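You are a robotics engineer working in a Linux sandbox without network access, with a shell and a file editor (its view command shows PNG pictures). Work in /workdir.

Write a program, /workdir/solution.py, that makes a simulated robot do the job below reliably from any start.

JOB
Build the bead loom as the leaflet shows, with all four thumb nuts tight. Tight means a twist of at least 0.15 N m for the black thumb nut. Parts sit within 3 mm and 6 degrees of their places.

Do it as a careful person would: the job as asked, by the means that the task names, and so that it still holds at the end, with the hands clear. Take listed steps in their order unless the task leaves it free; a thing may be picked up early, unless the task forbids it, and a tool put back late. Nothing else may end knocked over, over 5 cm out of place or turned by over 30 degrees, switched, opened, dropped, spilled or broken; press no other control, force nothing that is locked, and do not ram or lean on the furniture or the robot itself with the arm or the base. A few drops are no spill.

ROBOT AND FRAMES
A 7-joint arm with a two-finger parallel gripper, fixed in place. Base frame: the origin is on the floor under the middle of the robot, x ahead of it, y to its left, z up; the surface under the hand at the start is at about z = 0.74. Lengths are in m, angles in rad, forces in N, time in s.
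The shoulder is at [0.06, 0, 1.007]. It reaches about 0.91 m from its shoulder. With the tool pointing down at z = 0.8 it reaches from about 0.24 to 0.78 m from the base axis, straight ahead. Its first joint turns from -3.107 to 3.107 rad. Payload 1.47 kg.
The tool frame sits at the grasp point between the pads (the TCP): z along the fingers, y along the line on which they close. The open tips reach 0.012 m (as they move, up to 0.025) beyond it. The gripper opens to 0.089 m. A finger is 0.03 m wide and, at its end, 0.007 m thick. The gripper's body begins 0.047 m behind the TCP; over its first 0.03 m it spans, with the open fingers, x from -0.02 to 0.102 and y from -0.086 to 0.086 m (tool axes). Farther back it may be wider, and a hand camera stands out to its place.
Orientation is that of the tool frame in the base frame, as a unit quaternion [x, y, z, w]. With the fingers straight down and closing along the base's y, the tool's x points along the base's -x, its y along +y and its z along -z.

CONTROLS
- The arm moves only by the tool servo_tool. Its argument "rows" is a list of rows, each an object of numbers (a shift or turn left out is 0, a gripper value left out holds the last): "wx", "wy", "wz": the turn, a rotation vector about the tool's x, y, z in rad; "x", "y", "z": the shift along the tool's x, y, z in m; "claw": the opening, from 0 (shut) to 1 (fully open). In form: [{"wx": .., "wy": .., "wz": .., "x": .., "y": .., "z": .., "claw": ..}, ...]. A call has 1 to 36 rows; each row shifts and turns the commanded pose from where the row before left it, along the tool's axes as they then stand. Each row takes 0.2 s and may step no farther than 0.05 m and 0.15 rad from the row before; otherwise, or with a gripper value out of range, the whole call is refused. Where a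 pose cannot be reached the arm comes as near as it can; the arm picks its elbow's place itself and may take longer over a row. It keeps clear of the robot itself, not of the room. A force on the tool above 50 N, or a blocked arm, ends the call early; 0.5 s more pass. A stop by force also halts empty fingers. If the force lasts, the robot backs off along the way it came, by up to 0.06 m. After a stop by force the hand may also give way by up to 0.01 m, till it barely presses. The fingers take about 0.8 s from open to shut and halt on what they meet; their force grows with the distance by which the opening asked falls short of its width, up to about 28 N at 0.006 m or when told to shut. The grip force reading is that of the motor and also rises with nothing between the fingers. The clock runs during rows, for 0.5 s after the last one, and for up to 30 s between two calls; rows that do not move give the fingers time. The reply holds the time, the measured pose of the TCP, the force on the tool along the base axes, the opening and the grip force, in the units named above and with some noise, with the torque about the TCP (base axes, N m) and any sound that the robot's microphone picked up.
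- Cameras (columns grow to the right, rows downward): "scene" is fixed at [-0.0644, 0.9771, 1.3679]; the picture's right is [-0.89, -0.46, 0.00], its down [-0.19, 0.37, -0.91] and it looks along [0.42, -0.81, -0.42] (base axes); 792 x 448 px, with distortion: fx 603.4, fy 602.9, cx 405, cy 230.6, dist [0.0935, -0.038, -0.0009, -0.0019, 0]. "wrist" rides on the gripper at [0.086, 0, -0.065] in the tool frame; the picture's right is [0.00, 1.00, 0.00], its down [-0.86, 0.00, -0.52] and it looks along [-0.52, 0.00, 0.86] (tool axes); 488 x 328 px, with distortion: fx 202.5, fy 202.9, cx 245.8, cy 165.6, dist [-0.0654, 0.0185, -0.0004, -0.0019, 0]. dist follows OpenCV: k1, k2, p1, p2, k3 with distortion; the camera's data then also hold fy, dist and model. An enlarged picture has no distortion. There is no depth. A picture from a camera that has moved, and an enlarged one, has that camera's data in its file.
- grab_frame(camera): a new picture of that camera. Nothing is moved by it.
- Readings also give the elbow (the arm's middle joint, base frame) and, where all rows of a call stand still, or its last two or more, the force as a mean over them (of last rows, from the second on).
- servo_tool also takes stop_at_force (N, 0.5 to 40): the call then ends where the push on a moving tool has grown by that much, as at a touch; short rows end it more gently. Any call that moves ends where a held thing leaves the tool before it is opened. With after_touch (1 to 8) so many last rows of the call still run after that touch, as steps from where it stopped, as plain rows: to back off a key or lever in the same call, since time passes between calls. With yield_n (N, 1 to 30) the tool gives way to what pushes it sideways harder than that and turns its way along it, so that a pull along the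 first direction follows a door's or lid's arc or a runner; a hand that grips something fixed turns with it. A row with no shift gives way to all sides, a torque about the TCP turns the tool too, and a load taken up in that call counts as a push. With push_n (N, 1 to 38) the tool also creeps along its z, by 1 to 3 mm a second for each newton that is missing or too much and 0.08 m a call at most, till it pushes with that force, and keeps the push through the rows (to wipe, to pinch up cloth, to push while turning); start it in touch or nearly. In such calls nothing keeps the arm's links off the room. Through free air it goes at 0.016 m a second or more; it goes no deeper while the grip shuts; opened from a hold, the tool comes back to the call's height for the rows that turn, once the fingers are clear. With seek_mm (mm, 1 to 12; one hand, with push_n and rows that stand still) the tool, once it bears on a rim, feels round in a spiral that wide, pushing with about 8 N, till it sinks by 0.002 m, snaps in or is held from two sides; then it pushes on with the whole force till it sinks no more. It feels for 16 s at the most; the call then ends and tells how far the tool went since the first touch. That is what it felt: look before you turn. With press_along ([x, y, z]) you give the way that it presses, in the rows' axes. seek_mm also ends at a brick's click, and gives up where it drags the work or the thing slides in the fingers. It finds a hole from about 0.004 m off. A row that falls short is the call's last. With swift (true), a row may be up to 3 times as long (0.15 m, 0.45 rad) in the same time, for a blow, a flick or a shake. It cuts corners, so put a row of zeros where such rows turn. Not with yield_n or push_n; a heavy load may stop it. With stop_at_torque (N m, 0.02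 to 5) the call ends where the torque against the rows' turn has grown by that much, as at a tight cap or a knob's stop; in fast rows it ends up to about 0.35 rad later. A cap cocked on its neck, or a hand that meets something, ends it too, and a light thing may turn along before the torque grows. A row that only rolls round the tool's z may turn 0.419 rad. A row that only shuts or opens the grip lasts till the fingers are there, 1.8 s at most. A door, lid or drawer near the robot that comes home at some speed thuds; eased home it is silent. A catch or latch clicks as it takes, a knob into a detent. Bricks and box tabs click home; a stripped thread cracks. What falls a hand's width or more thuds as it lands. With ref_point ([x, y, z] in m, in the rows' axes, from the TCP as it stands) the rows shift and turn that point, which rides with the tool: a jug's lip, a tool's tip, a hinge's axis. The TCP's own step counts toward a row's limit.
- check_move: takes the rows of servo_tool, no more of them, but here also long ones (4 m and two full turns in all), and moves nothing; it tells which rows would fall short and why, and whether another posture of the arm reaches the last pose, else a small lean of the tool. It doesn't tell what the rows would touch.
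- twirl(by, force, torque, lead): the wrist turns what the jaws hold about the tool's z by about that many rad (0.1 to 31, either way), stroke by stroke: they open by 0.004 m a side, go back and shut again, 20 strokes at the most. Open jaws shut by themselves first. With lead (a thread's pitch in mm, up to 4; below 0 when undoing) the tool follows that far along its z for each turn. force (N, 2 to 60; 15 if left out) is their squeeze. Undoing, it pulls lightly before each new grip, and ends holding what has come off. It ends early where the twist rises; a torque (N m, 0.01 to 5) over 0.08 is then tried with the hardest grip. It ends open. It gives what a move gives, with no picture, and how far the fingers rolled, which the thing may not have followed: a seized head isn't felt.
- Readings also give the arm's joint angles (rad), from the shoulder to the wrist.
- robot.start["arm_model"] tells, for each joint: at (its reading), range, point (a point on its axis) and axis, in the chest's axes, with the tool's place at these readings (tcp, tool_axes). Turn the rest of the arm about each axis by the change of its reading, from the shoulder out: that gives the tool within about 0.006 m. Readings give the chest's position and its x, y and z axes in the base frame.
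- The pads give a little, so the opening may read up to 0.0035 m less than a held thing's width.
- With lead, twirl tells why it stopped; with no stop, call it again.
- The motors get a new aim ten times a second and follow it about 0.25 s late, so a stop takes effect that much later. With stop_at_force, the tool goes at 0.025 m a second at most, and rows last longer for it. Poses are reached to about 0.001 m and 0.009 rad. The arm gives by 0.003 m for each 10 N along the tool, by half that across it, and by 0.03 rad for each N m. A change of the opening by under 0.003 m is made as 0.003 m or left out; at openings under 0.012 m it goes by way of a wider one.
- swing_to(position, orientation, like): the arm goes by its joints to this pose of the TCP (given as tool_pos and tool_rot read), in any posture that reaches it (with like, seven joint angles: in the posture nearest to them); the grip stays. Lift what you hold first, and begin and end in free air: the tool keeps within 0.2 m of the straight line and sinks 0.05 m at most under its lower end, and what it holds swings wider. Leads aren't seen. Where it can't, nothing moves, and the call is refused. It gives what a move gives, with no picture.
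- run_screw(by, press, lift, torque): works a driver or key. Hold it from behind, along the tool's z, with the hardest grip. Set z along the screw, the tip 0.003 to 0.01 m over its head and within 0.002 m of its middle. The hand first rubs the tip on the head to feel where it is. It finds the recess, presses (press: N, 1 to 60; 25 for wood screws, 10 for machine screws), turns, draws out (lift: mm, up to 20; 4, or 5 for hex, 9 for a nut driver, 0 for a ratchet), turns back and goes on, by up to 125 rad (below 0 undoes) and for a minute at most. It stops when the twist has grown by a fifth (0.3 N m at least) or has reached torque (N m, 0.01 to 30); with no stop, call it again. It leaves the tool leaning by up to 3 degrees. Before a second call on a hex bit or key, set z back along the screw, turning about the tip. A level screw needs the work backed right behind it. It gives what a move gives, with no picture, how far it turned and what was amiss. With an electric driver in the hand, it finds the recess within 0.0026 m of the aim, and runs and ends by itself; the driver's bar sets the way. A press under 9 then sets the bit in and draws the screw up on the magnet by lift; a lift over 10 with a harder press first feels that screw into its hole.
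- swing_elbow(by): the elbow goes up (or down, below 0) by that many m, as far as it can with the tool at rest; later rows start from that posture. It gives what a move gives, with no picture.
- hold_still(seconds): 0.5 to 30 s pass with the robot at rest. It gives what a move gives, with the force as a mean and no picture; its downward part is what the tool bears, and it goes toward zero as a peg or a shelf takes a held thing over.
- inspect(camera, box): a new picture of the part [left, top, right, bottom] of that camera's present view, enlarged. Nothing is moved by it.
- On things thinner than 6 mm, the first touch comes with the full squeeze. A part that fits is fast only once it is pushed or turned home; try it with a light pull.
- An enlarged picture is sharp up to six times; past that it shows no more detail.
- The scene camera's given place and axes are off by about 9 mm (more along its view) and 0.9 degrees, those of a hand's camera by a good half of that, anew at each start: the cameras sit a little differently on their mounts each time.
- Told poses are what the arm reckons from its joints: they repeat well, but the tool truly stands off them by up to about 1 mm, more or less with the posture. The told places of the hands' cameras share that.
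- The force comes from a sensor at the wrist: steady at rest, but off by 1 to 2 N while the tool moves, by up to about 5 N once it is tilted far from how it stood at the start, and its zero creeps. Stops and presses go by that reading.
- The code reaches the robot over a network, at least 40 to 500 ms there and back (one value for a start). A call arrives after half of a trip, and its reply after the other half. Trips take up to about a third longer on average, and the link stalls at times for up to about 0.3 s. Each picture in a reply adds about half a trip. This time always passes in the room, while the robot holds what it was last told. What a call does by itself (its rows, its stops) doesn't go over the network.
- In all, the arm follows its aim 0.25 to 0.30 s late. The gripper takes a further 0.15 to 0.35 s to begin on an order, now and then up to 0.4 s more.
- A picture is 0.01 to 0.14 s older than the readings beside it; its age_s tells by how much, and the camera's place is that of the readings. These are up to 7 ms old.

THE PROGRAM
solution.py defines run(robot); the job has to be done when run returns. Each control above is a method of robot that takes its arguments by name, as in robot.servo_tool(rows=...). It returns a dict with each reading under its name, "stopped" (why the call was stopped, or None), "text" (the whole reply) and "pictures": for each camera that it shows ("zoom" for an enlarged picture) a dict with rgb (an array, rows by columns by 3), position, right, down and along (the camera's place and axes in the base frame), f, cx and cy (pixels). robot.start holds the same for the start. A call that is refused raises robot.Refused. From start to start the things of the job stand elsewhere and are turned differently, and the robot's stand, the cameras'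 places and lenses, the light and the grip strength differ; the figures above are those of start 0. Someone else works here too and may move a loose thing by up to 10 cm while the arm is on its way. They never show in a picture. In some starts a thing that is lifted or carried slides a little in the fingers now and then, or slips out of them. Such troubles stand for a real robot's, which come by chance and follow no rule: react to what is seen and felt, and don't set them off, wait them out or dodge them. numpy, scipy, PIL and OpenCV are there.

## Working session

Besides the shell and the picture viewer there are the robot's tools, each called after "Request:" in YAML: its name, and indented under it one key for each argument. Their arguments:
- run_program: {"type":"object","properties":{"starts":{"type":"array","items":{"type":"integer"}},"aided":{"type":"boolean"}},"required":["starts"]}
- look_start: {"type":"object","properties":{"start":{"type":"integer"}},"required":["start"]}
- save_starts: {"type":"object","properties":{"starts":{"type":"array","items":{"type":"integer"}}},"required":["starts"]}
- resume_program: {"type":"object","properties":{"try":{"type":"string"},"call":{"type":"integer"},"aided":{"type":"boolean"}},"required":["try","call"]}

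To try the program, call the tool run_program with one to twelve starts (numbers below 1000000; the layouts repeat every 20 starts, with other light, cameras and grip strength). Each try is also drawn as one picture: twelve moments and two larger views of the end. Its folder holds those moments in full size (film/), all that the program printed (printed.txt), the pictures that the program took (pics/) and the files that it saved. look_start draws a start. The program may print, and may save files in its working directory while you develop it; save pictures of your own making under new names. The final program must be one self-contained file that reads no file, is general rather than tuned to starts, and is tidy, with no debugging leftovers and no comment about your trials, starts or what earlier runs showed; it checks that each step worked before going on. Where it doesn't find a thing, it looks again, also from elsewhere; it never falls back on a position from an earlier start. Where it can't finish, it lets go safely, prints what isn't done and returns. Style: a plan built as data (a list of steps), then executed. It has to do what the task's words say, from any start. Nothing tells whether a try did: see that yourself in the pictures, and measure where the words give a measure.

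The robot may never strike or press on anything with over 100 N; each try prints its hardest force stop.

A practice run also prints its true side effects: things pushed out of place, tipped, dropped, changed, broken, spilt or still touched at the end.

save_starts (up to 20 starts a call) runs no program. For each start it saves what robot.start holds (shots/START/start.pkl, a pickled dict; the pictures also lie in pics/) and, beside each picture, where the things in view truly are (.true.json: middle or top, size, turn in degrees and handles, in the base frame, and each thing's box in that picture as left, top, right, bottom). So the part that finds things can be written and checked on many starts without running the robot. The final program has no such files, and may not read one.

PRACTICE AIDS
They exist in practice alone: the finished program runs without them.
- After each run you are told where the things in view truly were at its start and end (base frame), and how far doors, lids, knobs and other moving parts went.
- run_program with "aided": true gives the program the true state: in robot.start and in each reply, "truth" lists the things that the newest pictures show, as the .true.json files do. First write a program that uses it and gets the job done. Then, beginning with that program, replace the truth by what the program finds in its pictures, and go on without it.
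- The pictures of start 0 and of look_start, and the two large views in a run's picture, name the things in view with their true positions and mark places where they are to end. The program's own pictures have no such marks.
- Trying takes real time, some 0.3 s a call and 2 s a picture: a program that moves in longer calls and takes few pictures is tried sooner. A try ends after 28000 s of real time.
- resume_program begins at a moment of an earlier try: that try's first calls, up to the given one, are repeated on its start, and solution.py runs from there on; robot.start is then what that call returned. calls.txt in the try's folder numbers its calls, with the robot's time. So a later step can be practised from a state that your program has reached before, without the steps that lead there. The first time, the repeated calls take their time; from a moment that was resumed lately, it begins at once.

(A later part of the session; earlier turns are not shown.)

```bash
cd /workdir; cat src/c_arm.py src/d_plan.py
```

```text
# ---------------------------------------------------------------- the arm

FULL_OPENING = 0.089
CAMERA_OUTWARD = np.diag([1.0, -1.0, -1.0])


class Arm:
    """Moves the tool to poses in the base frame and keeps the latest readings."""

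    def __init__(self, robot):
        self.robot = robot
        self.model = {key: np.array(value) for key, value in robot.start["arm_model"].items()}
        self.chest = pose(robot.start["chest position"], np.array(robot.start["chest axes"]).T)
        self.shoulder = apply(self.chest, self.model["point"][0])
        self.read(robot.start)
        self.aim = self.pose

    def read(self, reply):
        self.reply = reply  #dev
        self.pose = pose(reply["tool_pos"], Rotation.from_quat(reply["tool_rot"]).as_matrix())
        self.opening = reply["opening"]
        self.joints = np.array(reply["joint angles"])
        return reply["stopped"]

    def forward(self, joints):
        """The tool's pose at these joint angles, and its Jacobian."""
        T, points, axes = self.chest, [], []
        for point, axis, angle in zip(self.model["point"], self.model["axis"], joints - self.model["at"]):
            points.append(apply(T, point))
            axes.append(T[:3, :3] @ axis)
            step = pose(turn=axis * angle)
            T = T @ shifted(step, point - step[:3, :3] @ point)
        T = T @ pose(self.model["tcp"], self.model["tool_axes"].T)
        return T, np.hstack([np.cross(axes, T[:3, 3] - points), axes]).T

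    def posture(self, T, twist=0.0):
        """Joint angles that reach T with the elbow up and the upper arm twisted like this, or None."""
        bearing, _, _, _, _, roll = self.polar(T)
        joints = np.array([bearing, 0.3, twist, 1.7, 0.0, 1.1, roll])
        free = [0, 1, 3, 4, 5, 6]
        for _ in range(14):
            now, jacobian = self.forward(joints)
            error = np.r_[T[:3, 3] - now[:3, 3], rotvec(T @ inv(now))]
            if norm(error) < 1e-3:
                low, high = self.model["range"].T
                return joints if np.all((joints > low + 0.05) & (joints < high - 0.05)) else None
            J = jacobian[:, free]
            step = np.linalg.solve(J.T @ J + 1e-5 * np.eye(6), J.T @ error)
            joints[free] += step * min(1, 0.6 / norm(step))
        return None

    def bearing(self, points):
        return np.arctan2(points[..., 1] - self.shoulder[1], points[..., 0] - self.shoulder[0])

    def roll(self, T):
        """How far the camera is turned from pointing away from the robot, for one pose or many."""
        return wrap(self.bearing(T[..., :3, 3]) - np.arctan2(T[..., 1, 0] + T[..., 0, 1], T[..., 0, 0] - T[..., 1, 1]))

    def polar(self, T, roll_near=0.0):
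        """T as bearing, reach and height about the shoulder, lean of the tool (two numbers) and roll."""
        bearing = self.bearing(T[:3, 3])
        lean = turn_between(-Z, (flat(0, 0, 0, -bearing) @ T)[:3, 2])
        return np.array([bearing, norm((T[:3, 3] - self.shoulder)[:2]), T[2, 3], *lean[:2],
                         roll_near + wrap(self.roll(T) - roll_near)])

    def from_polar(self, values):
        bearing, reach, height, lean_x, lean_y, roll = values
        return (flat(*self.shoulder[:2], 0, bearing) @ pose((reach, 0, height), (lean_x, lean_y, 0))
                @ flat(0, 0, 0, -roll) @ pose(turn=CAMERA_OUTWARD))

    def arc(self, a, b):
        """Poses between two polar ones, round the shoulder, which never wind up the wrist."""
        length = np.hypot(norm((b - a)[1:3]), abs(b[0] - a[0]) * max(a[1], b[1]))
        count = int(max(length / 0.045, norm(b[3:5] - a[3:5]) / 0.13, abs(b[5] - a[5]) / 0.13)) + 1
        return [self.from_polar(a + (b - a) * (i + 1) / count) for i in range(count)]

    def follow(self, path, step=0.048, opening=None, trust=0.25, **options):
        """Goes through the poses of path in straight rows; returns why it stopped early, or None.

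        trust: how much of the error that is left at the end the next move makes up for.
        """
        poses = [self.aim]
        for T in path:
            start = poses[-1]
            shift, turn = T[:3, 3] - start[:3, 3], rotvec(inv(start) @ T)
            count = int(max(norm(shift) / step, norm(turn) / 0.148)) + 1
            poses += [shifted(start @ pose(turn=turn * i / count), shift * i / count) for i in range(1, count + 1)]
        poses.append(poses[-1])
        for first in range(0, len(poses) - 1, 36):
            part = poses[first:first + 37]
            rows = [self.row(inv(a) @ b, opening) for a, b in zip(part, part[1:])]
            stopped = self.read(self.robot.servo_tool(rows=rows, **options))
            error = inv(part[-1]) @ self.pose
            if stopped or norm(error[:3, 3]) > 6 * MM:
                self.aim = self.pose
                return stopped or "the arm fell short"
        self.aim = poses[-1] @ pose(trust * error[:3, 3], trust * rotvec(error))
        return None

    @staticmethod
    def row(step, opening):
        row = dict(zip(("x", "y", "z", "wx", "wy", "wz"), map(float, (*step[:3, 3], *rotvec(step)))))
        if opening is not None:
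            row["claw"] = float(np.clip(opening / FULL_OPENING, 0, 1))
        return row

    def grip(self, opening):
        self.read(self.robot.servo_tool(rows=[{"claw": float(np.clip(opening / FULL_OPENING, 0, 1))}]))

    def seek(self):
        """Bears down and feels round in a small spiral until the held part sinks into its guide."""
        down = (-self.pose[2, :3]).tolist()
        stopped = self.read(self.robot.servo_tool(rows=[{"z": 0.0}] * 4, push_n=8, seek_mm=3, press_along=down))
        self.aim = self.pose
        return stopped

    def screw(self, torque):
        """Turns the held nut down its thread; returns why that ended, or None."""
        stopped = self.read(self.robot.twirl(by=31, force=15, torque=torque, lead=1.0))
        self.aim = self.pose
        return stopped

    def swing(self, T, joints):
        self.read(self.robot.swing_to(position=T[:3, 3].tolist(), like=joints.tolist(),
                                      orientation=Rotation.from_matrix(T[:3, :3]).as_quat().tolist()))
        self.aim = T if norm(self.pose[:3, 3] - T[:3, 3]) < 2 * MM else self.pose

    def square_up(self):
        """Brings the elbow, which drifts aside in long moves, back over the arm in small steps."""
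        twist = self.joints[2]
        for rest in np.linspace(twist, 0, int(abs(twist) / 0.45 + 0.4) + 1)[1:]:
            joints = self.posture(self.aim, rest)
            if joints is not None and abs(joints - self.joints).max() < 1.0:
                self.swing(self.aim, joints)


# ---------------------------------------------------------------- choosing grips and viewpoints

CAMERA = np.array([0.086, 0, -0.065])
HEADROOM = 16 * MM
LEAST_GAP = 0.8 * MM


def clearance(hand, T, things, most=8 * MM):
    """The least distance from the hand at T to the things and to the table, up to most."""
    corners = apply(T, hand.corners)
    low, high = hand.corners.min(0) - most, hand.corners.max(0) + most
    gap = min(most, corners[:, 2].min() - TABLE)
    for thing in things:
        if norm((thing.middle - T[:3, 3])[:2]) < thing.shape.radius + 0.3:
            skin = apply(inv(T) @ thing.pose, thing.shape.skin)
            skin = skin[np.all((skin > low) & (skin < high), axis=1)]
            if len(skin):
                gap = min(gap, hand.gap(skin).min(), thing.shape.gap(apply(inv(thing.pose), corners)).min())
    return gap


def safe_height(things):
    """A height that clears everything but the leaflet."""
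    return max(thing.skin[:, 2].max() for thing in things if thing.kind is not LEAFLET) + HEADROOM


def lifted(T, points, height):
    """The tool's pose T, raised if need be until these points of its frame are at that height."""
    return shifted(T, max(0.0, height - apply(T, points)[:, 2].min()) * Z)


@dataclass(eq=False)
class Grip:
    """The tool's pose in a part's frame, the part's width there, and a cost that grows as the hold gets poorer."""
    kind: Kind
    pose: np.ndarray
    width: float
    cost: float

    @cached_property
    def skin(self):
        return apply(inv(self.pose), self.kind.shape.skin)

    @cached_property
    def fits(self):
        return hand_shape(self.width).gap(self.skin).min() > -0.3 * MM


@cache
def grips(kind):
    found = []
    for (frame, width), tilt, aside, bite in itertools.product(kind.pinches, range(-180, 180, 10), (0, -10, 10), kind.bites):
        width, tip = width * MM, tip_reach(width * MM)
        G = frame @ pose(turn=np.radians(tilt) * Y) @ pose((aside * MM, 0, bite * MM - tip))
        skin = apply(inv(G), kind.shape.skin)
        touched = skin[(abs(skin[:, 1]) > width / 2 - 0.3 * MM) & (abs(skin[:, 0]) < 0.015) & (skin[:, 2] < tip)]
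        if len(touched) > 1:
            depth, extent = tip - touched[:, 2].min(), norm(np.ptp(touched[:, ::2], axis=0))
            off_centre = abs(apply(inv(G), kind.shape.middle)[0] - touched[:, 0].mean())
            cost = 0.006 / (depth + MM) + 0.004 / (extent + MM) + 8 * width + 15 * off_centre + abs(aside) / 20
            found += [Grip(kind, G @ flat(0, 0, 0, flip), width, cost) for flip in (0, np.pi)]
    return found


@dataclass(eq=False)
class Stand:
    """One end of a move: the part's pose, the hand's opening round it, and the cost of being there."""
    pose: np.ndarray
    opening: float
    cost: float


@dataclass(eq=False)
class Move:
    grip: Grip
    pick: Stand
    place: Stand

    @property
    def cost(self):
        return self.grip.cost + self.pick.cost + self.place.cost


class Planner:
    """Finds grips and viewpoints that the arm can reach without touching anything."""

    def __init__(self, arm):
        self.arm = arm

    def reachable(self, T, spare=6 * MM):
        return self.arm.posture(shifted(T, spare * unit((T[:3, 3] - self.arm.shoulder) * (1, 1, 0)))) is not None

    def strains(self, kind, poses):
        """How awkward each grip (rows) is with the part at each of the poses (columns)."""
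        tools = np.array(poses) @ np.array([grip.pose for grip in grips(kind)])[:, None]
        widths = np.array([[grip.width] for grip in grips(kind)])
        lean, roll = np.arccos(np.clip(-tools[..., 2, 2], -1, 1)), abs(self.arm.roll(tools))
        up = tools[..., 2, :]
        tips = up[..., 3] + tip_reach(widths) * up[..., 2] - 0.015 * abs(up[..., 0]) - (widths / 2 + 0.009) * abs(up[..., 1])
        floor = apply(poses[0], kind.shape.skin)[:, 2].min()
        possible = (lean < 1.45) & (roll < 2.6) & (tips > floor + MM)
        return np.where(possible, (lean / 0.4) ** 2 + lean + (roll / 2) ** 4 + roll / 20, np.inf)

    def stand(self, grip, poses, strains, things, margins, bound):
        """The cheapest way to have the hand round a part at one of the poses, if there is one under the bound."""
        best, height = None, safe_height(things)
        for index in np.argsort(strains)[:16]:
            if strains[index] >= bound:
                break
            tool, found = poses[index] @ grip.pose, None
            shut = clearance(hand_shape(grip.width), tool, things)
            for margin in margins if shut > LEAST_GAP else ():
                opening = grip.width + 2 * margin * MM
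                gap = min(shut, clearance(hand_shape(opening), tool, things))
                cost = strains[index] + (margins[0] - margin) / 6 + (max(0.0, 6 * MM - gap) / (3.5 * MM)) ** 2
                if gap > LEAST_GAP and cost < (found.cost if found else bound):
                    found = Stand(poses[index], opening, cost)
            above = lifted(tool, np.vstack([hand_shape(grip.width).corners, grip.skin]), height)
            if found and self.reachable(above, 2 * MM) and self.reachable(tool):
                best, bound = found, found.cost
        return best

    def transfer(self, part, ends, things):
        """The cheapest move that takes the part to one of the ends, or None."""
        kind, best = part.kind, None
        starts = [part.pose @ turn for turn in kind.turns]
        picks, places = self.strains(kind, starts), self.strains(kind, ends)
        least = np.array([grip.cost for grip in grips(kind)]) + picks.min(1) + places.min(1)
        for index in np.argsort(least)[:400]:
            grip, bound = grips(kind)[index], best.cost - 0.1 if best else 40.0
            if least[index] >= bound:
                break
            if grip.fits:
                pick = self.stand(grip, starts, picks[index], things, (7, 4, 2.5), bound - grip.cost - places[index].min())
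                place = pick and self.stand(grip, ends, places[index], things, (4, 2), bound - grip.cost - pick.cost)
                best = Move(grip, pick, place) if place else best
        return best

    def viewpoint(self, target, things, roll, slant, distance=0.29, load=()):
        """A tool pose from which the camera sees the target, as near as may be to this roll and slant."""
        hand, bearing = hand_shape(FULL_OPENING), self.arm.bearing(target)
        for turn, less in sorted(itertools.product((1, 0.7, 0.4, 0), np.arange(0, 1.2, 0.15)),
                                 key=lambda change: change[1] - change[0]):
            side = flat(*target, bearing - roll * turn) @ pose(turn=(slant - less) * Y)
            T = side @ pose(distance * Z, -0.33 * Y) @ pose(turn=CAMERA_OUTWARD) @ pose(-CAMERA)
            T = lifted(T, np.vstack([hand.corners, *load]), safe_height(things))
            if self.reachable(T) and clearance(hand, T, things, 0.03) > 0.015:
                return T
        return None

    def route(self, end, hand, points, things):
        """Poses up to end that keep the points of the tool's frame above the things and the hand off the leaflet."""
        start, height = self.arm.polar(self.arm.aim, self.arm.joints[6]), safe_height(things)
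        leaflet = [thing for thing in things if thing.kind is LEAFLET]
        enough = min(clearance(hand, T, leaflet, 0.025) for T in (self.arm.aim, end)) - 3 * MM
        best = -np.inf, None
        for inward, upward in ((0, 0), (0.04, 0.02), (0.08, 0.04), (0.14, 0.06)):
            between = (start + self.arm.polar(end)) / 2 + (0, -inward, upward, 0, 0, 0)
            stops = [start, *[between] * (inward > 0), self.arm.polar(end)]
            path = [lifted(T, points, height - 2 * MM) for a, b in zip(stops, stops[1:]) for T in self.arm.arc(a, b)]
            gap = min(clearance(hand, T, leaflet, 0.025) for T in path)
            if gap > enough and all(self.reachable(T, 0) for T in path[2:-1:3]):
                return path
            best = max(best, (gap, path), key=lambda entry: entry[0])
        return best[1]
```

```bash
cd /workdir; cat src/f_work.py src/g_job.py
```

```text
# ---------------------------------------------------------------- moving and looking

BED_VIEWS = [(-0.06, -1.9, 0.25), (0.04, -1.3, 0.65), (0.0, 0.0, -0.25), (-0.04, 1.3, 0.65), (0.06, 1.9, 0.25)]
SEARCH_VIEWS = [(-1.3, 0.5), (0.0, 0.1), (1.3, 0.5)]


class Mishap(Exception):
    """Something went wrong that another try may mend; near is the place to look at."""

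    def __init__(self, what, near=None):
        super().__init__(what)
        self.near = near


class Unfinished(Exception):
    """The job cannot be finished."""


class Worker:
    """Moves the hand about above the table, keeps track of what it holds, and looks at things."""

    def __init__(self, robot):
        self.robot, self.arm, self.scene = robot, Arm(robot), Scene()
        self.planner = Planner(self.arm)
        self.lens = View(robot.start["pictures"]["wrist"])
        self.lens.camera = inv(self.arm.pose) @ self.lens.told
        self.load = self.hold = self.width = None

    def obstacles(self):
        return self.scene.things(self.load)

    def bulk(self, opening=0.0):
        """Points on the hand and on its load, in the tool's frame."""
        hand = hand_shape(round(max(self.arm.opening, opening), 3)).corners
        return np.vstack([hand, apply(self.hold, self.load.shape.skin)]) if self.load else hand

    def check_load(self, stopped=None):
        if self.load is None:
            return
        if abs(self.arm.opening - self.width + MM) > 3.5 * MM or "left the tool" in (stopped or ""):
            part, self.load = self.load, None
            self.scene.parts.remove(part)
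            raise Mishap(f"the {part.kind.name} is not in the fingers", apply(self.arm.pose @ self.hold, part.shape.middle))
        self.load.pose = self.arm.pose @ self.hold

    def go(self, path, **options):
        """Follows a path through free air."""
        stopped = self.arm.follow(path, **options)
        if stopped: note("  STOP", stopped, self.arm.pose[:3, 3], self.arm.joints, self.arm.opening, self.arm.reply["contact_force"])  #dev
        self.check_load(stopped)
        if stopped:
            raise Mishap(stopped, self.arm.pose[:3, 3])

    def rise(self):
        """Goes straight up until the hand and its load clear everything."""
        T = lifted(self.arm.aim, self.bulk(), safe_height(self.obstacles()))
        if T[2, 3] > self.arm.aim[2, 3] + 3 * MM:
            self.go([shifted(self.arm.aim, 3 * MM * Z), T], step=0.015)

    def travel(self, T, opening=None):
        """Goes to T, or to the place above it that clears everything, over all that stands on the table."""
        self.rise()
        things, bulk = self.obstacles(), self.bulk(opening or 0.0)
        hand = hand_shape(round(max(self.arm.opening, opening or 0.0), 3))
        path = self.planner.route(lifted(T, bulk, safe_height(things)), hand, bulk, things)
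        self.go(path, step=0.024 if self.load else 0.048, opening=opening)
        if self.load is None:
            self.arm.square_up()

    def lower(self, T, slow_at=(), force=4.0):
        """Goes down to T, in short rows near the given heights above it; tells whether it touched something."""
        heights = [self.arm.aim[2, 3] - T[2, 3]]
        while heights[-1] > 0:
            near = any(-3.5 * MM < heights[-1] - height < 7 * MM for height in slow_at)
            heights.append(max(0.0, heights[-1] - (1.5 if near else 5) * MM))
        stopped = self.arm.follow([shifted(T, height * Z) for height in heights], stop_at_force=force)
        self.check_load(stopped)
        return stopped is not None

    def snap(self, points=None, zoom=1.55):
        """A picture by the hand's camera: enlarged round these points, or of the part above the fingers."""
        size = self.lens.size
        middle = size * (0.5, 0.0)
        if points is not None:
            pixels = self.lens.project(apply(inv(self.arm.pose), points))
            middle = (pixels.min(0) + pixels.max(0)) / 2
            zoom = np.clip(min(size / (np.ptp(pixels, axis=0) + 40)), 1, zoom)
        corner = np.clip(middle - size / zoom / 2, 0, size - size / zoom)
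        reply = self.robot.inspect(camera="wrist", box=[*map(float, corner), *map(float, corner + size / zoom)])
        fingers = Thing(Kind("hand", hand_shape(round(self.arm.opening, 3), camera=False)), self.arm.pose)
        return View(reply["pictures"]["zoom"], self.scene.mount, [fingers])

    def overview(self):
        height, width = self.robot.start["pictures"]["scene"]["rgb"].shape[:2]
        return View(self.robot.inspect(camera="scene", box=[0, 0, width, height])["pictures"]["zoom"])

    def look_at(self, target, roll=0.0, slant=0.15, distance=0.29):
        """A list with one view of the target, or with none if the arm cannot get there."""
        T = self.planner.viewpoint(target, self.obstacles(), roll, slant, distance, [self.bulk()])
        if T is None:
            note("no viewpoint", target, roll, slant)  #dev
            return []
        self.travel(T, None if self.load else FULL_OPENING)
        return [self.snap()]

    def tour(self, roll=0.0, slant=0.15):
        """Views of both trays, of the table between them and of the bed from all round."""
        away, left, _, middle = self.scene.frame()[:3].T
        first, second = sorted((tray.middle for tray in self.scene.trays), key=lambda point: -point @ left)
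        half = [(first + 0.05 * away, roll, slant), (first - 0.06 * away, roll, slant),
                (middle - 0.09 * away + 0.09 * left, roll, slant)]
        bed = [(self.scene.bed.middle + shift * left - 0.03 * Z, *angles) for shift, *angles in BED_VIEWS]
        rest = [(middle - 0.09 * away - 0.09 * left, roll, slant), (second - 0.06 * away, roll, slant),
                (second + 0.05 * away, roll, slant)]
        return [view for stop in half + bed + rest for view in self.look_at(*stop)]

    def survey(self):
        """Finds the fixtures, calibrates the hand's camera on the bed, and finds the parts."""
        scene = self.scene
        for roll in (0.0, 0.6, -0.6):
            if not scene.sketch(self.overview()):
                continue
            start = self.planner.viewpoint(scene.frame()[:3, 3], scene.things(), 0.0, 0.15, 0.36)
            if start is not None:
                self.arm.swing(start, self.arm.posture(start))
            views = self.tour(roll)
            if scene.calibrate(views):
                scene.detect(views, scene.area(0.036), any_rest=False)
                show("survey", views, scene.things(), scene.things())  #dev
                return
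        raise Unfinished("the bed, the trays and the leaflet cannot be made out")

    def search(self, near):
        """Looks round a place where something went wrong, then everywhere, till every part is accounted for."""
        scene = self.scene
        if near is not None:
            near = scene.on_floor(near)
            views = [view for angles in SEARCH_VIEWS for view in self.look_at(near, *angles)]
            scene.relocate_bed(views)
            scene.detect(views, near + grid(0.144, 0.036), any_rest=True)
            show("search", views, scene.things(), scene.things())  #dev
        for roll, slant in SEARCH_VIEWS:
            if scene.lacking():
                views = self.tour(roll, slant)
                scene.relocate_bed(views)
                scene.detect(views, scene.area(0.036, beyond=0.1), any_rest=True)
                show("tour", views, scene.things(), scene.things())  #dev
        if scene.lacking():
            raise Unfinished("not found: " + ", ".join(kind.name for kind in scene.lacking()))


# ---------------------------------------------------------------- the job

TRIES = 9
HELD = (2 * MM, 1.5 * MM, 0.5 * MM, 0.006, 0.02, 0.006)
SLID = (4 * MM, 1.5 * MM, 4 * MM, 0.02, 0.2, 0.02)
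SEATED = (0.8 * MM, 0.8 * MM, 0.6 * MM, 0.01, 0.01, 0.02)


class Job(Worker):
    """Carries out the steps of the plan."""

    # ------------------------------------------------------------ choosing

    def choose(self, step):
        """The part to take next and its move; the flag tells whether that move ends on the step's seat."""
        scene, seat = self.scene, self.scene.seat(step)
        for stray in scene.strays():
            move = stray.kind is not step.kind and self.staging(stray, off_bed=True)
            if move:
                return stray, move, False
        parts = sorted(scene.loose(step.kind), key=lambda part: (part not in scene.strays(), norm(part.middle - seat[:3, 3])))
        if step.red:
            parts = [max(parts, key=lambda part: part.redness)]
        for part in parts:
            ends = [seat @ turn for turn in part.kind.turns]
            move = self.planner.transfer(part, ends, scene.things(part))
            tippy = part.kind.berth is not None
            if move and (tippy or move.place.cost < 4 or part.kind.rest_of(part.pose) == 0):
                return part, move, True
            staging = self.staging(part)
            if staging or move:
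                return part, staging or move, not staging
        raise Mishap(f"no way to take a {step.kind.name}", parts[0].middle)

    def staging(self, part, off_bed=False):
        """A move that sets the part down in a free place, in the handiest rest that can be reached."""
        scene = self.scene
        spots = [spot for spot in scene.free_spots(part) if not off_bed or spot[2] < scene.bed.pose[2, 3] + 2 * FELT]
        for rest, _ in part.kind.rests:
            moves = [self.planner.transfer(part, [pose(spot) @ spin @ part.kind.resting(rest) @ turn for spin in SPINS
                                                  for turn in part.kind.turns], scene.things(part)) for spot in spots[:3]]
            if any(moves):
                return min(filter(None, moves), key=lambda move: move.cost)
        return None

    # ------------------------------------------------------------ taking and letting go

    def take(self, part, move):
        """Looks at the part once more and grips it."""
        arm, scene, grip = self.arm, self.scene, move.grip
        turn, planned = inv(part.pose) @ move.pick.pose, Thing(part.kind, part.pose)
        self.travel(move.pick.pose @ grip.pose, move.pick.opening)
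        view = self.snap(part.skin, 2.6)
        score = scene.follow_part(part, [view]) if nearest_views([view], part.middle, 1) else 1.0
        note("  seen %.2f" % score, (part.middle - planned.middle) / MM, "polar", arm.polar(arm.pose)[3:], "joints", arm.joints)  #dev
        show("pick", [view], [part], scene.things())  #dev
        if score < CERTAIN:
            scene.parts.remove(part)
            raise Mishap(f"the {part.kind.name} is not where it was", part.middle)
        tool = part.pose @ turn @ grip.pose
        if clearance(hand_shape(move.pick.opening), tool, scene.things(part)) < 0 or norm(part.middle - planned.middle) > 4 * MM:
            raise Mishap(f"the {part.kind.name} has moved")
        self.go([shifted(tool, (arm.aim[2, 3] - tool[2, 3] - 4 * MM) * Z)], trust=1.0)
        if self.lower(tool) and arm.pose[2, 3] > tool[2, 3] + 2 * MM:
            raise Mishap(f"the hand met something on its way to the {part.kind.name}", part.middle)
        arm.grip(0)
        error = inv(tool) @ arm.pose
        note("  grip", arm.opening / MM, "error", error[:3, 3] / MM, arm.reply["contact_force"])  #dev
        self.load, self.width = part, grip.width
        self.hold = inv(grip.pose @ pose(error[:3, 3] * (1, 0, 1), rotvec(error) * Y))
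        self.check_load()

    def release(self, opening):
        self.load = None
        self.arm.grip(opening)
        self.arm.aim = self.arm.pose
        self.rise()

    def set_down(self, move):
        part, goal = self.load, move.place.pose @ inv(self.hold)
        self.travel(goal)
        self.sight_load(self.snap(part.skin, 2.3))
        self.go([shifted(move.place.pose @ inv(self.hold), 0.012 * Z)], step=0.015)
        self.lower(shifted(move.place.pose @ inv(self.hold), -6 * MM * Z), [6 * MM], force=3.0)
        note("  set down", (part.pose - move.place.pose)[:3, 3] / MM)  #dev
        part.pose = move.place.pose
        self.release(move.place.opening)

    # ------------------------------------------------------------ fitting

    def sight_load(self, view):
        """Measures how the part sits in the fingers: about as it was taken, or else slid and swung."""
        part, tool = self.load, self.arm.pose
        pads = tool @ pose((tip_reach(self.width) - 6 * MM) * Z)
        T, share = fit(part.shape, part.pose, [view], HELD, pivot=pads)
        slides = [pads @ pose((x, 0, z), swing * Y) @ inv(pads) @ part.pose
                  for swing in (0, -0.15, 0.15, -0.35, 0.35) for z in (0, 5 * MM, 10 * MM) for x in (0, -4 * MM, 4 * MM)]
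        slid, slid_share = best_fit(part.shape, slides, [view], SLID, pivot=pads, enough=0.78)
        note("  held %.2f" % share, (inv(tool) @ T - self.hold)[:3, 3] / MM, np.degrees(rotvec(inv(tool) @ T @ inv(self.hold))),  #dev
             "slid %.2f" % slid_share, (inv(tool) @ slid - self.hold)[:3, 3] / MM, np.degrees(rotvec(inv(tool) @ slid @ inv(self.hold))))  #dev
        if max(share, slid_share) > 0.4:
            part.pose = slid if slid_share > share + 0.06 else T
            self.hold = inv(tool) @ part.pose

    def sight(self, step):
        """Measures the held part and the bed under it in one picture."""
        scene, part = self.scene, self.load
        seat = scene.seat(step)[:3, 3]
        view = self.snap(np.vstack([part.skin, seat + grid(0.02, 0.02)]), 2.3)
        self.sight_load(view)
        tracked = scene.track_bed(view, seat, scene.parts)
        show("sight", [view], [part, scene.bed], scene.parts)  #dev
        return tracked

    def find_bed(self):
        views = [view for angles in SEARCH_VIEWS for view in self.look_at(self.scene.bed.middle, *angles)]
        if not self.scene.relocate_bed(views):
            raise Mishap("the bed cannot be made out")

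    def height(self, step, part=None):
        """How far the part, by default the held one, is above its seat, in mm."""
        return misfit(part or self.load, self.scene.seat(step))[1] / MM

    def bear_down(self, step, force):
        """Lowers the held part straight toward its seat until that takes this force."""
        below = 4 + force
        marks = (*step.rims, step.thread, self.height(step))
        self.lower(shifted(self.arm.aim, -(self.height(step) + below) * MM * Z), [(mark + below) * MM for mark in marks], force)
        note("  bear", force, "%.1f" % self.height(step), self.arm.reply["contact_force"], self.arm.reply["stopped"] is not None)  #dev

    def push_home(self, step):
        """Pushes the held part down, feeling round for its guide where it is stuck; tells whether it got in."""
        entered = (step.rims[-1] + step.thread) / 2
        self.bear_down(step, 4.0)
        for _ in range(3):
            if self.height(step) > step.thread + 1.2:
                self.bear_down(step, step.push)
            stuck = self.height(step)
            if stuck < entered:
                break
            self.check_load(self.arm.seek())
            note("  seek %.1f" % self.height(step), self.arm.reply["stopped"], self.arm.reply["time_s"])  #dev
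            self.bear_down(step, 3.0)
            if self.height(step) > stuck - 1.5:
                break
        return -6 < self.height(step) < entered

    def insert(self, step, turn):
        """Brings the held part over its seat and down into it."""
        def goal(height):
            return shifted(self.scene.seat(step) @ turn @ inv(self.hold), height * MM * Z)

        for _ in range(3):
            self.travel(goal(0))
            if not self.sight(step):
                self.find_bed()
                self.travel(goal(0))
            self.go([goal((self.arm.aim - goal(2))[2, 3] / MM), goal(step.rims[0] + 10)], step=0.015)
            self.sight(step)
            self.go([goal(step.rims[0] + 6)], trust=1.0)
            note("  above", self.arm.pose[:3, :3].T @ (self.arm.pose - goal(step.rims[0] + 6))[:3, 3] / MM)  #dev
            self.arm.follow([goal(step.rims[0] + 5)])
            if self.push_home(step):
                return
        raise Mishap(f"the {step.kind.name} does not go into its place")

    def tighten(self, step):
        """Runs the nut down until the twist asked for is reached."""
        part, arm = self.load, self.arm
        grip = min(grips(NUT), key=lambda grip: grip.cost)
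        on_stud = shifted(self.scene.seat(step), self.height(step) * MM * Z)
        tool = min((on_stud @ spin @ grip.pose for spin in SPINS), key=lambda T: norm(rotvec(inv(T) @ arm.pose)))
        if norm((tool - arm.pose)[:3, 3]) > 4 * MM or norm((tool - arm.pose)[:3, 2]) > 0.04:
            self.release(grip.width + 0.012)
            self.travel(tool)
            self.lower(tool)
            note("  regrip", (arm.pose - tool)[:3, 3] / MM)  #dev
            self.hold = inv(arm.pose) @ on_stud
        self.load = None
        for _ in range(6):
            stopped = arm.screw(NUT_TORQUE)
            part.pose = arm.pose @ self.hold
            note("  twirl %.1f" % self.height(step, part), stopped, self.arm.reply["time_s"], self.arm.reply["text"][-420:].replace("\n", " | "))  #dev
            if stopped and ("torque" in stopped or "nothing" in stopped):
                return "torque" in stopped and self.height(step, part) < 2.5
        return False

    def seated(self, part, views):
        """Whether the views show the part on its seat."""
        others, seat = self.scene.around(part.middle, part), self.scene.seat(part.step)
        T, share = fit(part.shape, part.pose, views, SEATED, others, (5, 3, 2))
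        free, free_share = best_fit(part.shape, [shifted(part.pose, height * MM * Z) for height in (0, 4, 8)], views,
                                    (3 * MM, 3 * MM, 3 * MM, 0.05, 0.05, 0.05), others, enough=1.0)
        aside, above, angle = misfit(Thing(part.kind, free), seat)
        note("  seated %.2f free %.2f" % (share, free_share), np.array([aside / MM, above / MM, np.degrees(angle)]))  #dev
        show("seated", views, [Thing(part.kind, T)], others)  #dev
        return share > 0.45 and (free_share < share + 0.1 or (np.hypot(aside, above) < 3 * MM and angle < 0.1))

    def fit_part(self, step, part, move):
        scene = self.scene
        turn = inv(scene.seat(step)) @ move.place.pose
        aside, above, angle = misfit(part, scene.seat(step))
        engaged = aside < 2 * MM and above < (step.rims[-1] - 1) * MM and angle < 0.08
        self.take(part, move)
        if not (engaged and self.push_home(step)):
            self.insert(step, turn)
        tight = not step.thread or self.tighten(step)
        part.pose, part.step = scene.seat(step) @ turn, step
        self.release(max(move.place.opening, self.arm.opening))
        view = self.snap(np.vstack([part.skin, scene.seat(step)[:3, 3] + grid(0.02, 0.02)]), 2.3)
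        scene.track_bed(view, part.middle, scene.parts)
        if not (tight and self.seated(part, [view])):
            scene.parts.remove(part)
            raise Mishap(f"the {part.kind.name} is not seated", part.middle)

    # ------------------------------------------------------------ the plan

    def free_hand(self):
        """Sets down what the hand holds, opens it and lifts it clear."""
        part = self.load
        if part is None:
            self.arm.grip(self.arm.opening + 6 * MM)
            return self.rise()
        self.rise()
        for spot in self.scene.free_spots(part)[:1]:
            self.travel(shifted(self.arm.aim, (spot - part.middle) * (1, 1, 0)))
        self.lower(shifted(self.arm.aim, (TABLE - 5 * MM - part.skin[:, 2].min()) * Z))
        self.scene.parts.remove(part)
        self.release(self.width + 8 * MM)

    def recover(self, mishap):
        """Frees the hand after a mishap; returns the place that needs a look, if any."""
        part = self.load
        self.free_hand()
        return part.middle if part else mishap.near

    def carry_out(self, step):
        note("==", step.name, self.arm.reply["time_s"])  #dev
        trouble = None
        for _ in range(TRIES):
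            try:
                self.search(self.recover(trouble) if trouble else None)
                trouble = None
                if step not in self.scene.open_steps():
                    return
                part, move, final = self.choose(step)
                note("  move", final, "cost %.1f %.1f %.1f" % (move.grip.cost, move.pick.cost, move.place.cost), "width", move.grip.width, move.pick.opening, move.place.opening)  #dev
                if final:
                    return self.fit_part(step, part, move)
                self.take(part, move)
                self.set_down(move)
            except Mishap as mishap:
                note("  MISHAP", mishap, mishap.near, self.arm.reply["time_s"])  #dev
                trouble = mishap
        raise Unfinished(f"{step.name}: {trouble}")

    def review(self):
        """Looks the loom over, and reopens the steps whose parts are not on their seats."""
        scene = self.scene
        views = [view for shift, *angles in BED_VIEWS
                 for view in self.look_at(apply(scene.bed.pose, (0, 0, BED_TOP)) + shift * scene.frame()[:3, 1], *angles)]
        scene.relocate_bed(views)
        for part in scene.fitted():
            note("review", part.step.name)  #dev
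            if not self.seated(part, nearest_views(views, part.middle, 3)):
                scene.parts.remove(part)

    def build(self):
        self.survey()
        for _ in range(3):
            for step in self.scene.open_steps():
                self.carry_out(step)
            self.review()
            if not self.scene.open_steps():
                return


def run(robot):
    job = Job(robot)
    try:
        job.build()
    except (Mishap, Unfinished, robot.Refused) as reason:
        print("Stopped:", reason)
        with contextlib.suppress(Mishap, robot.Refused):
            job.free_hand()
    left = [step.name for step in job.scene.open_steps()]
    print("Not done: " + ", ".join(left) if left else "The loom is built.")
    note("END", job.arm.reply["time_s"], left)  #dev
```

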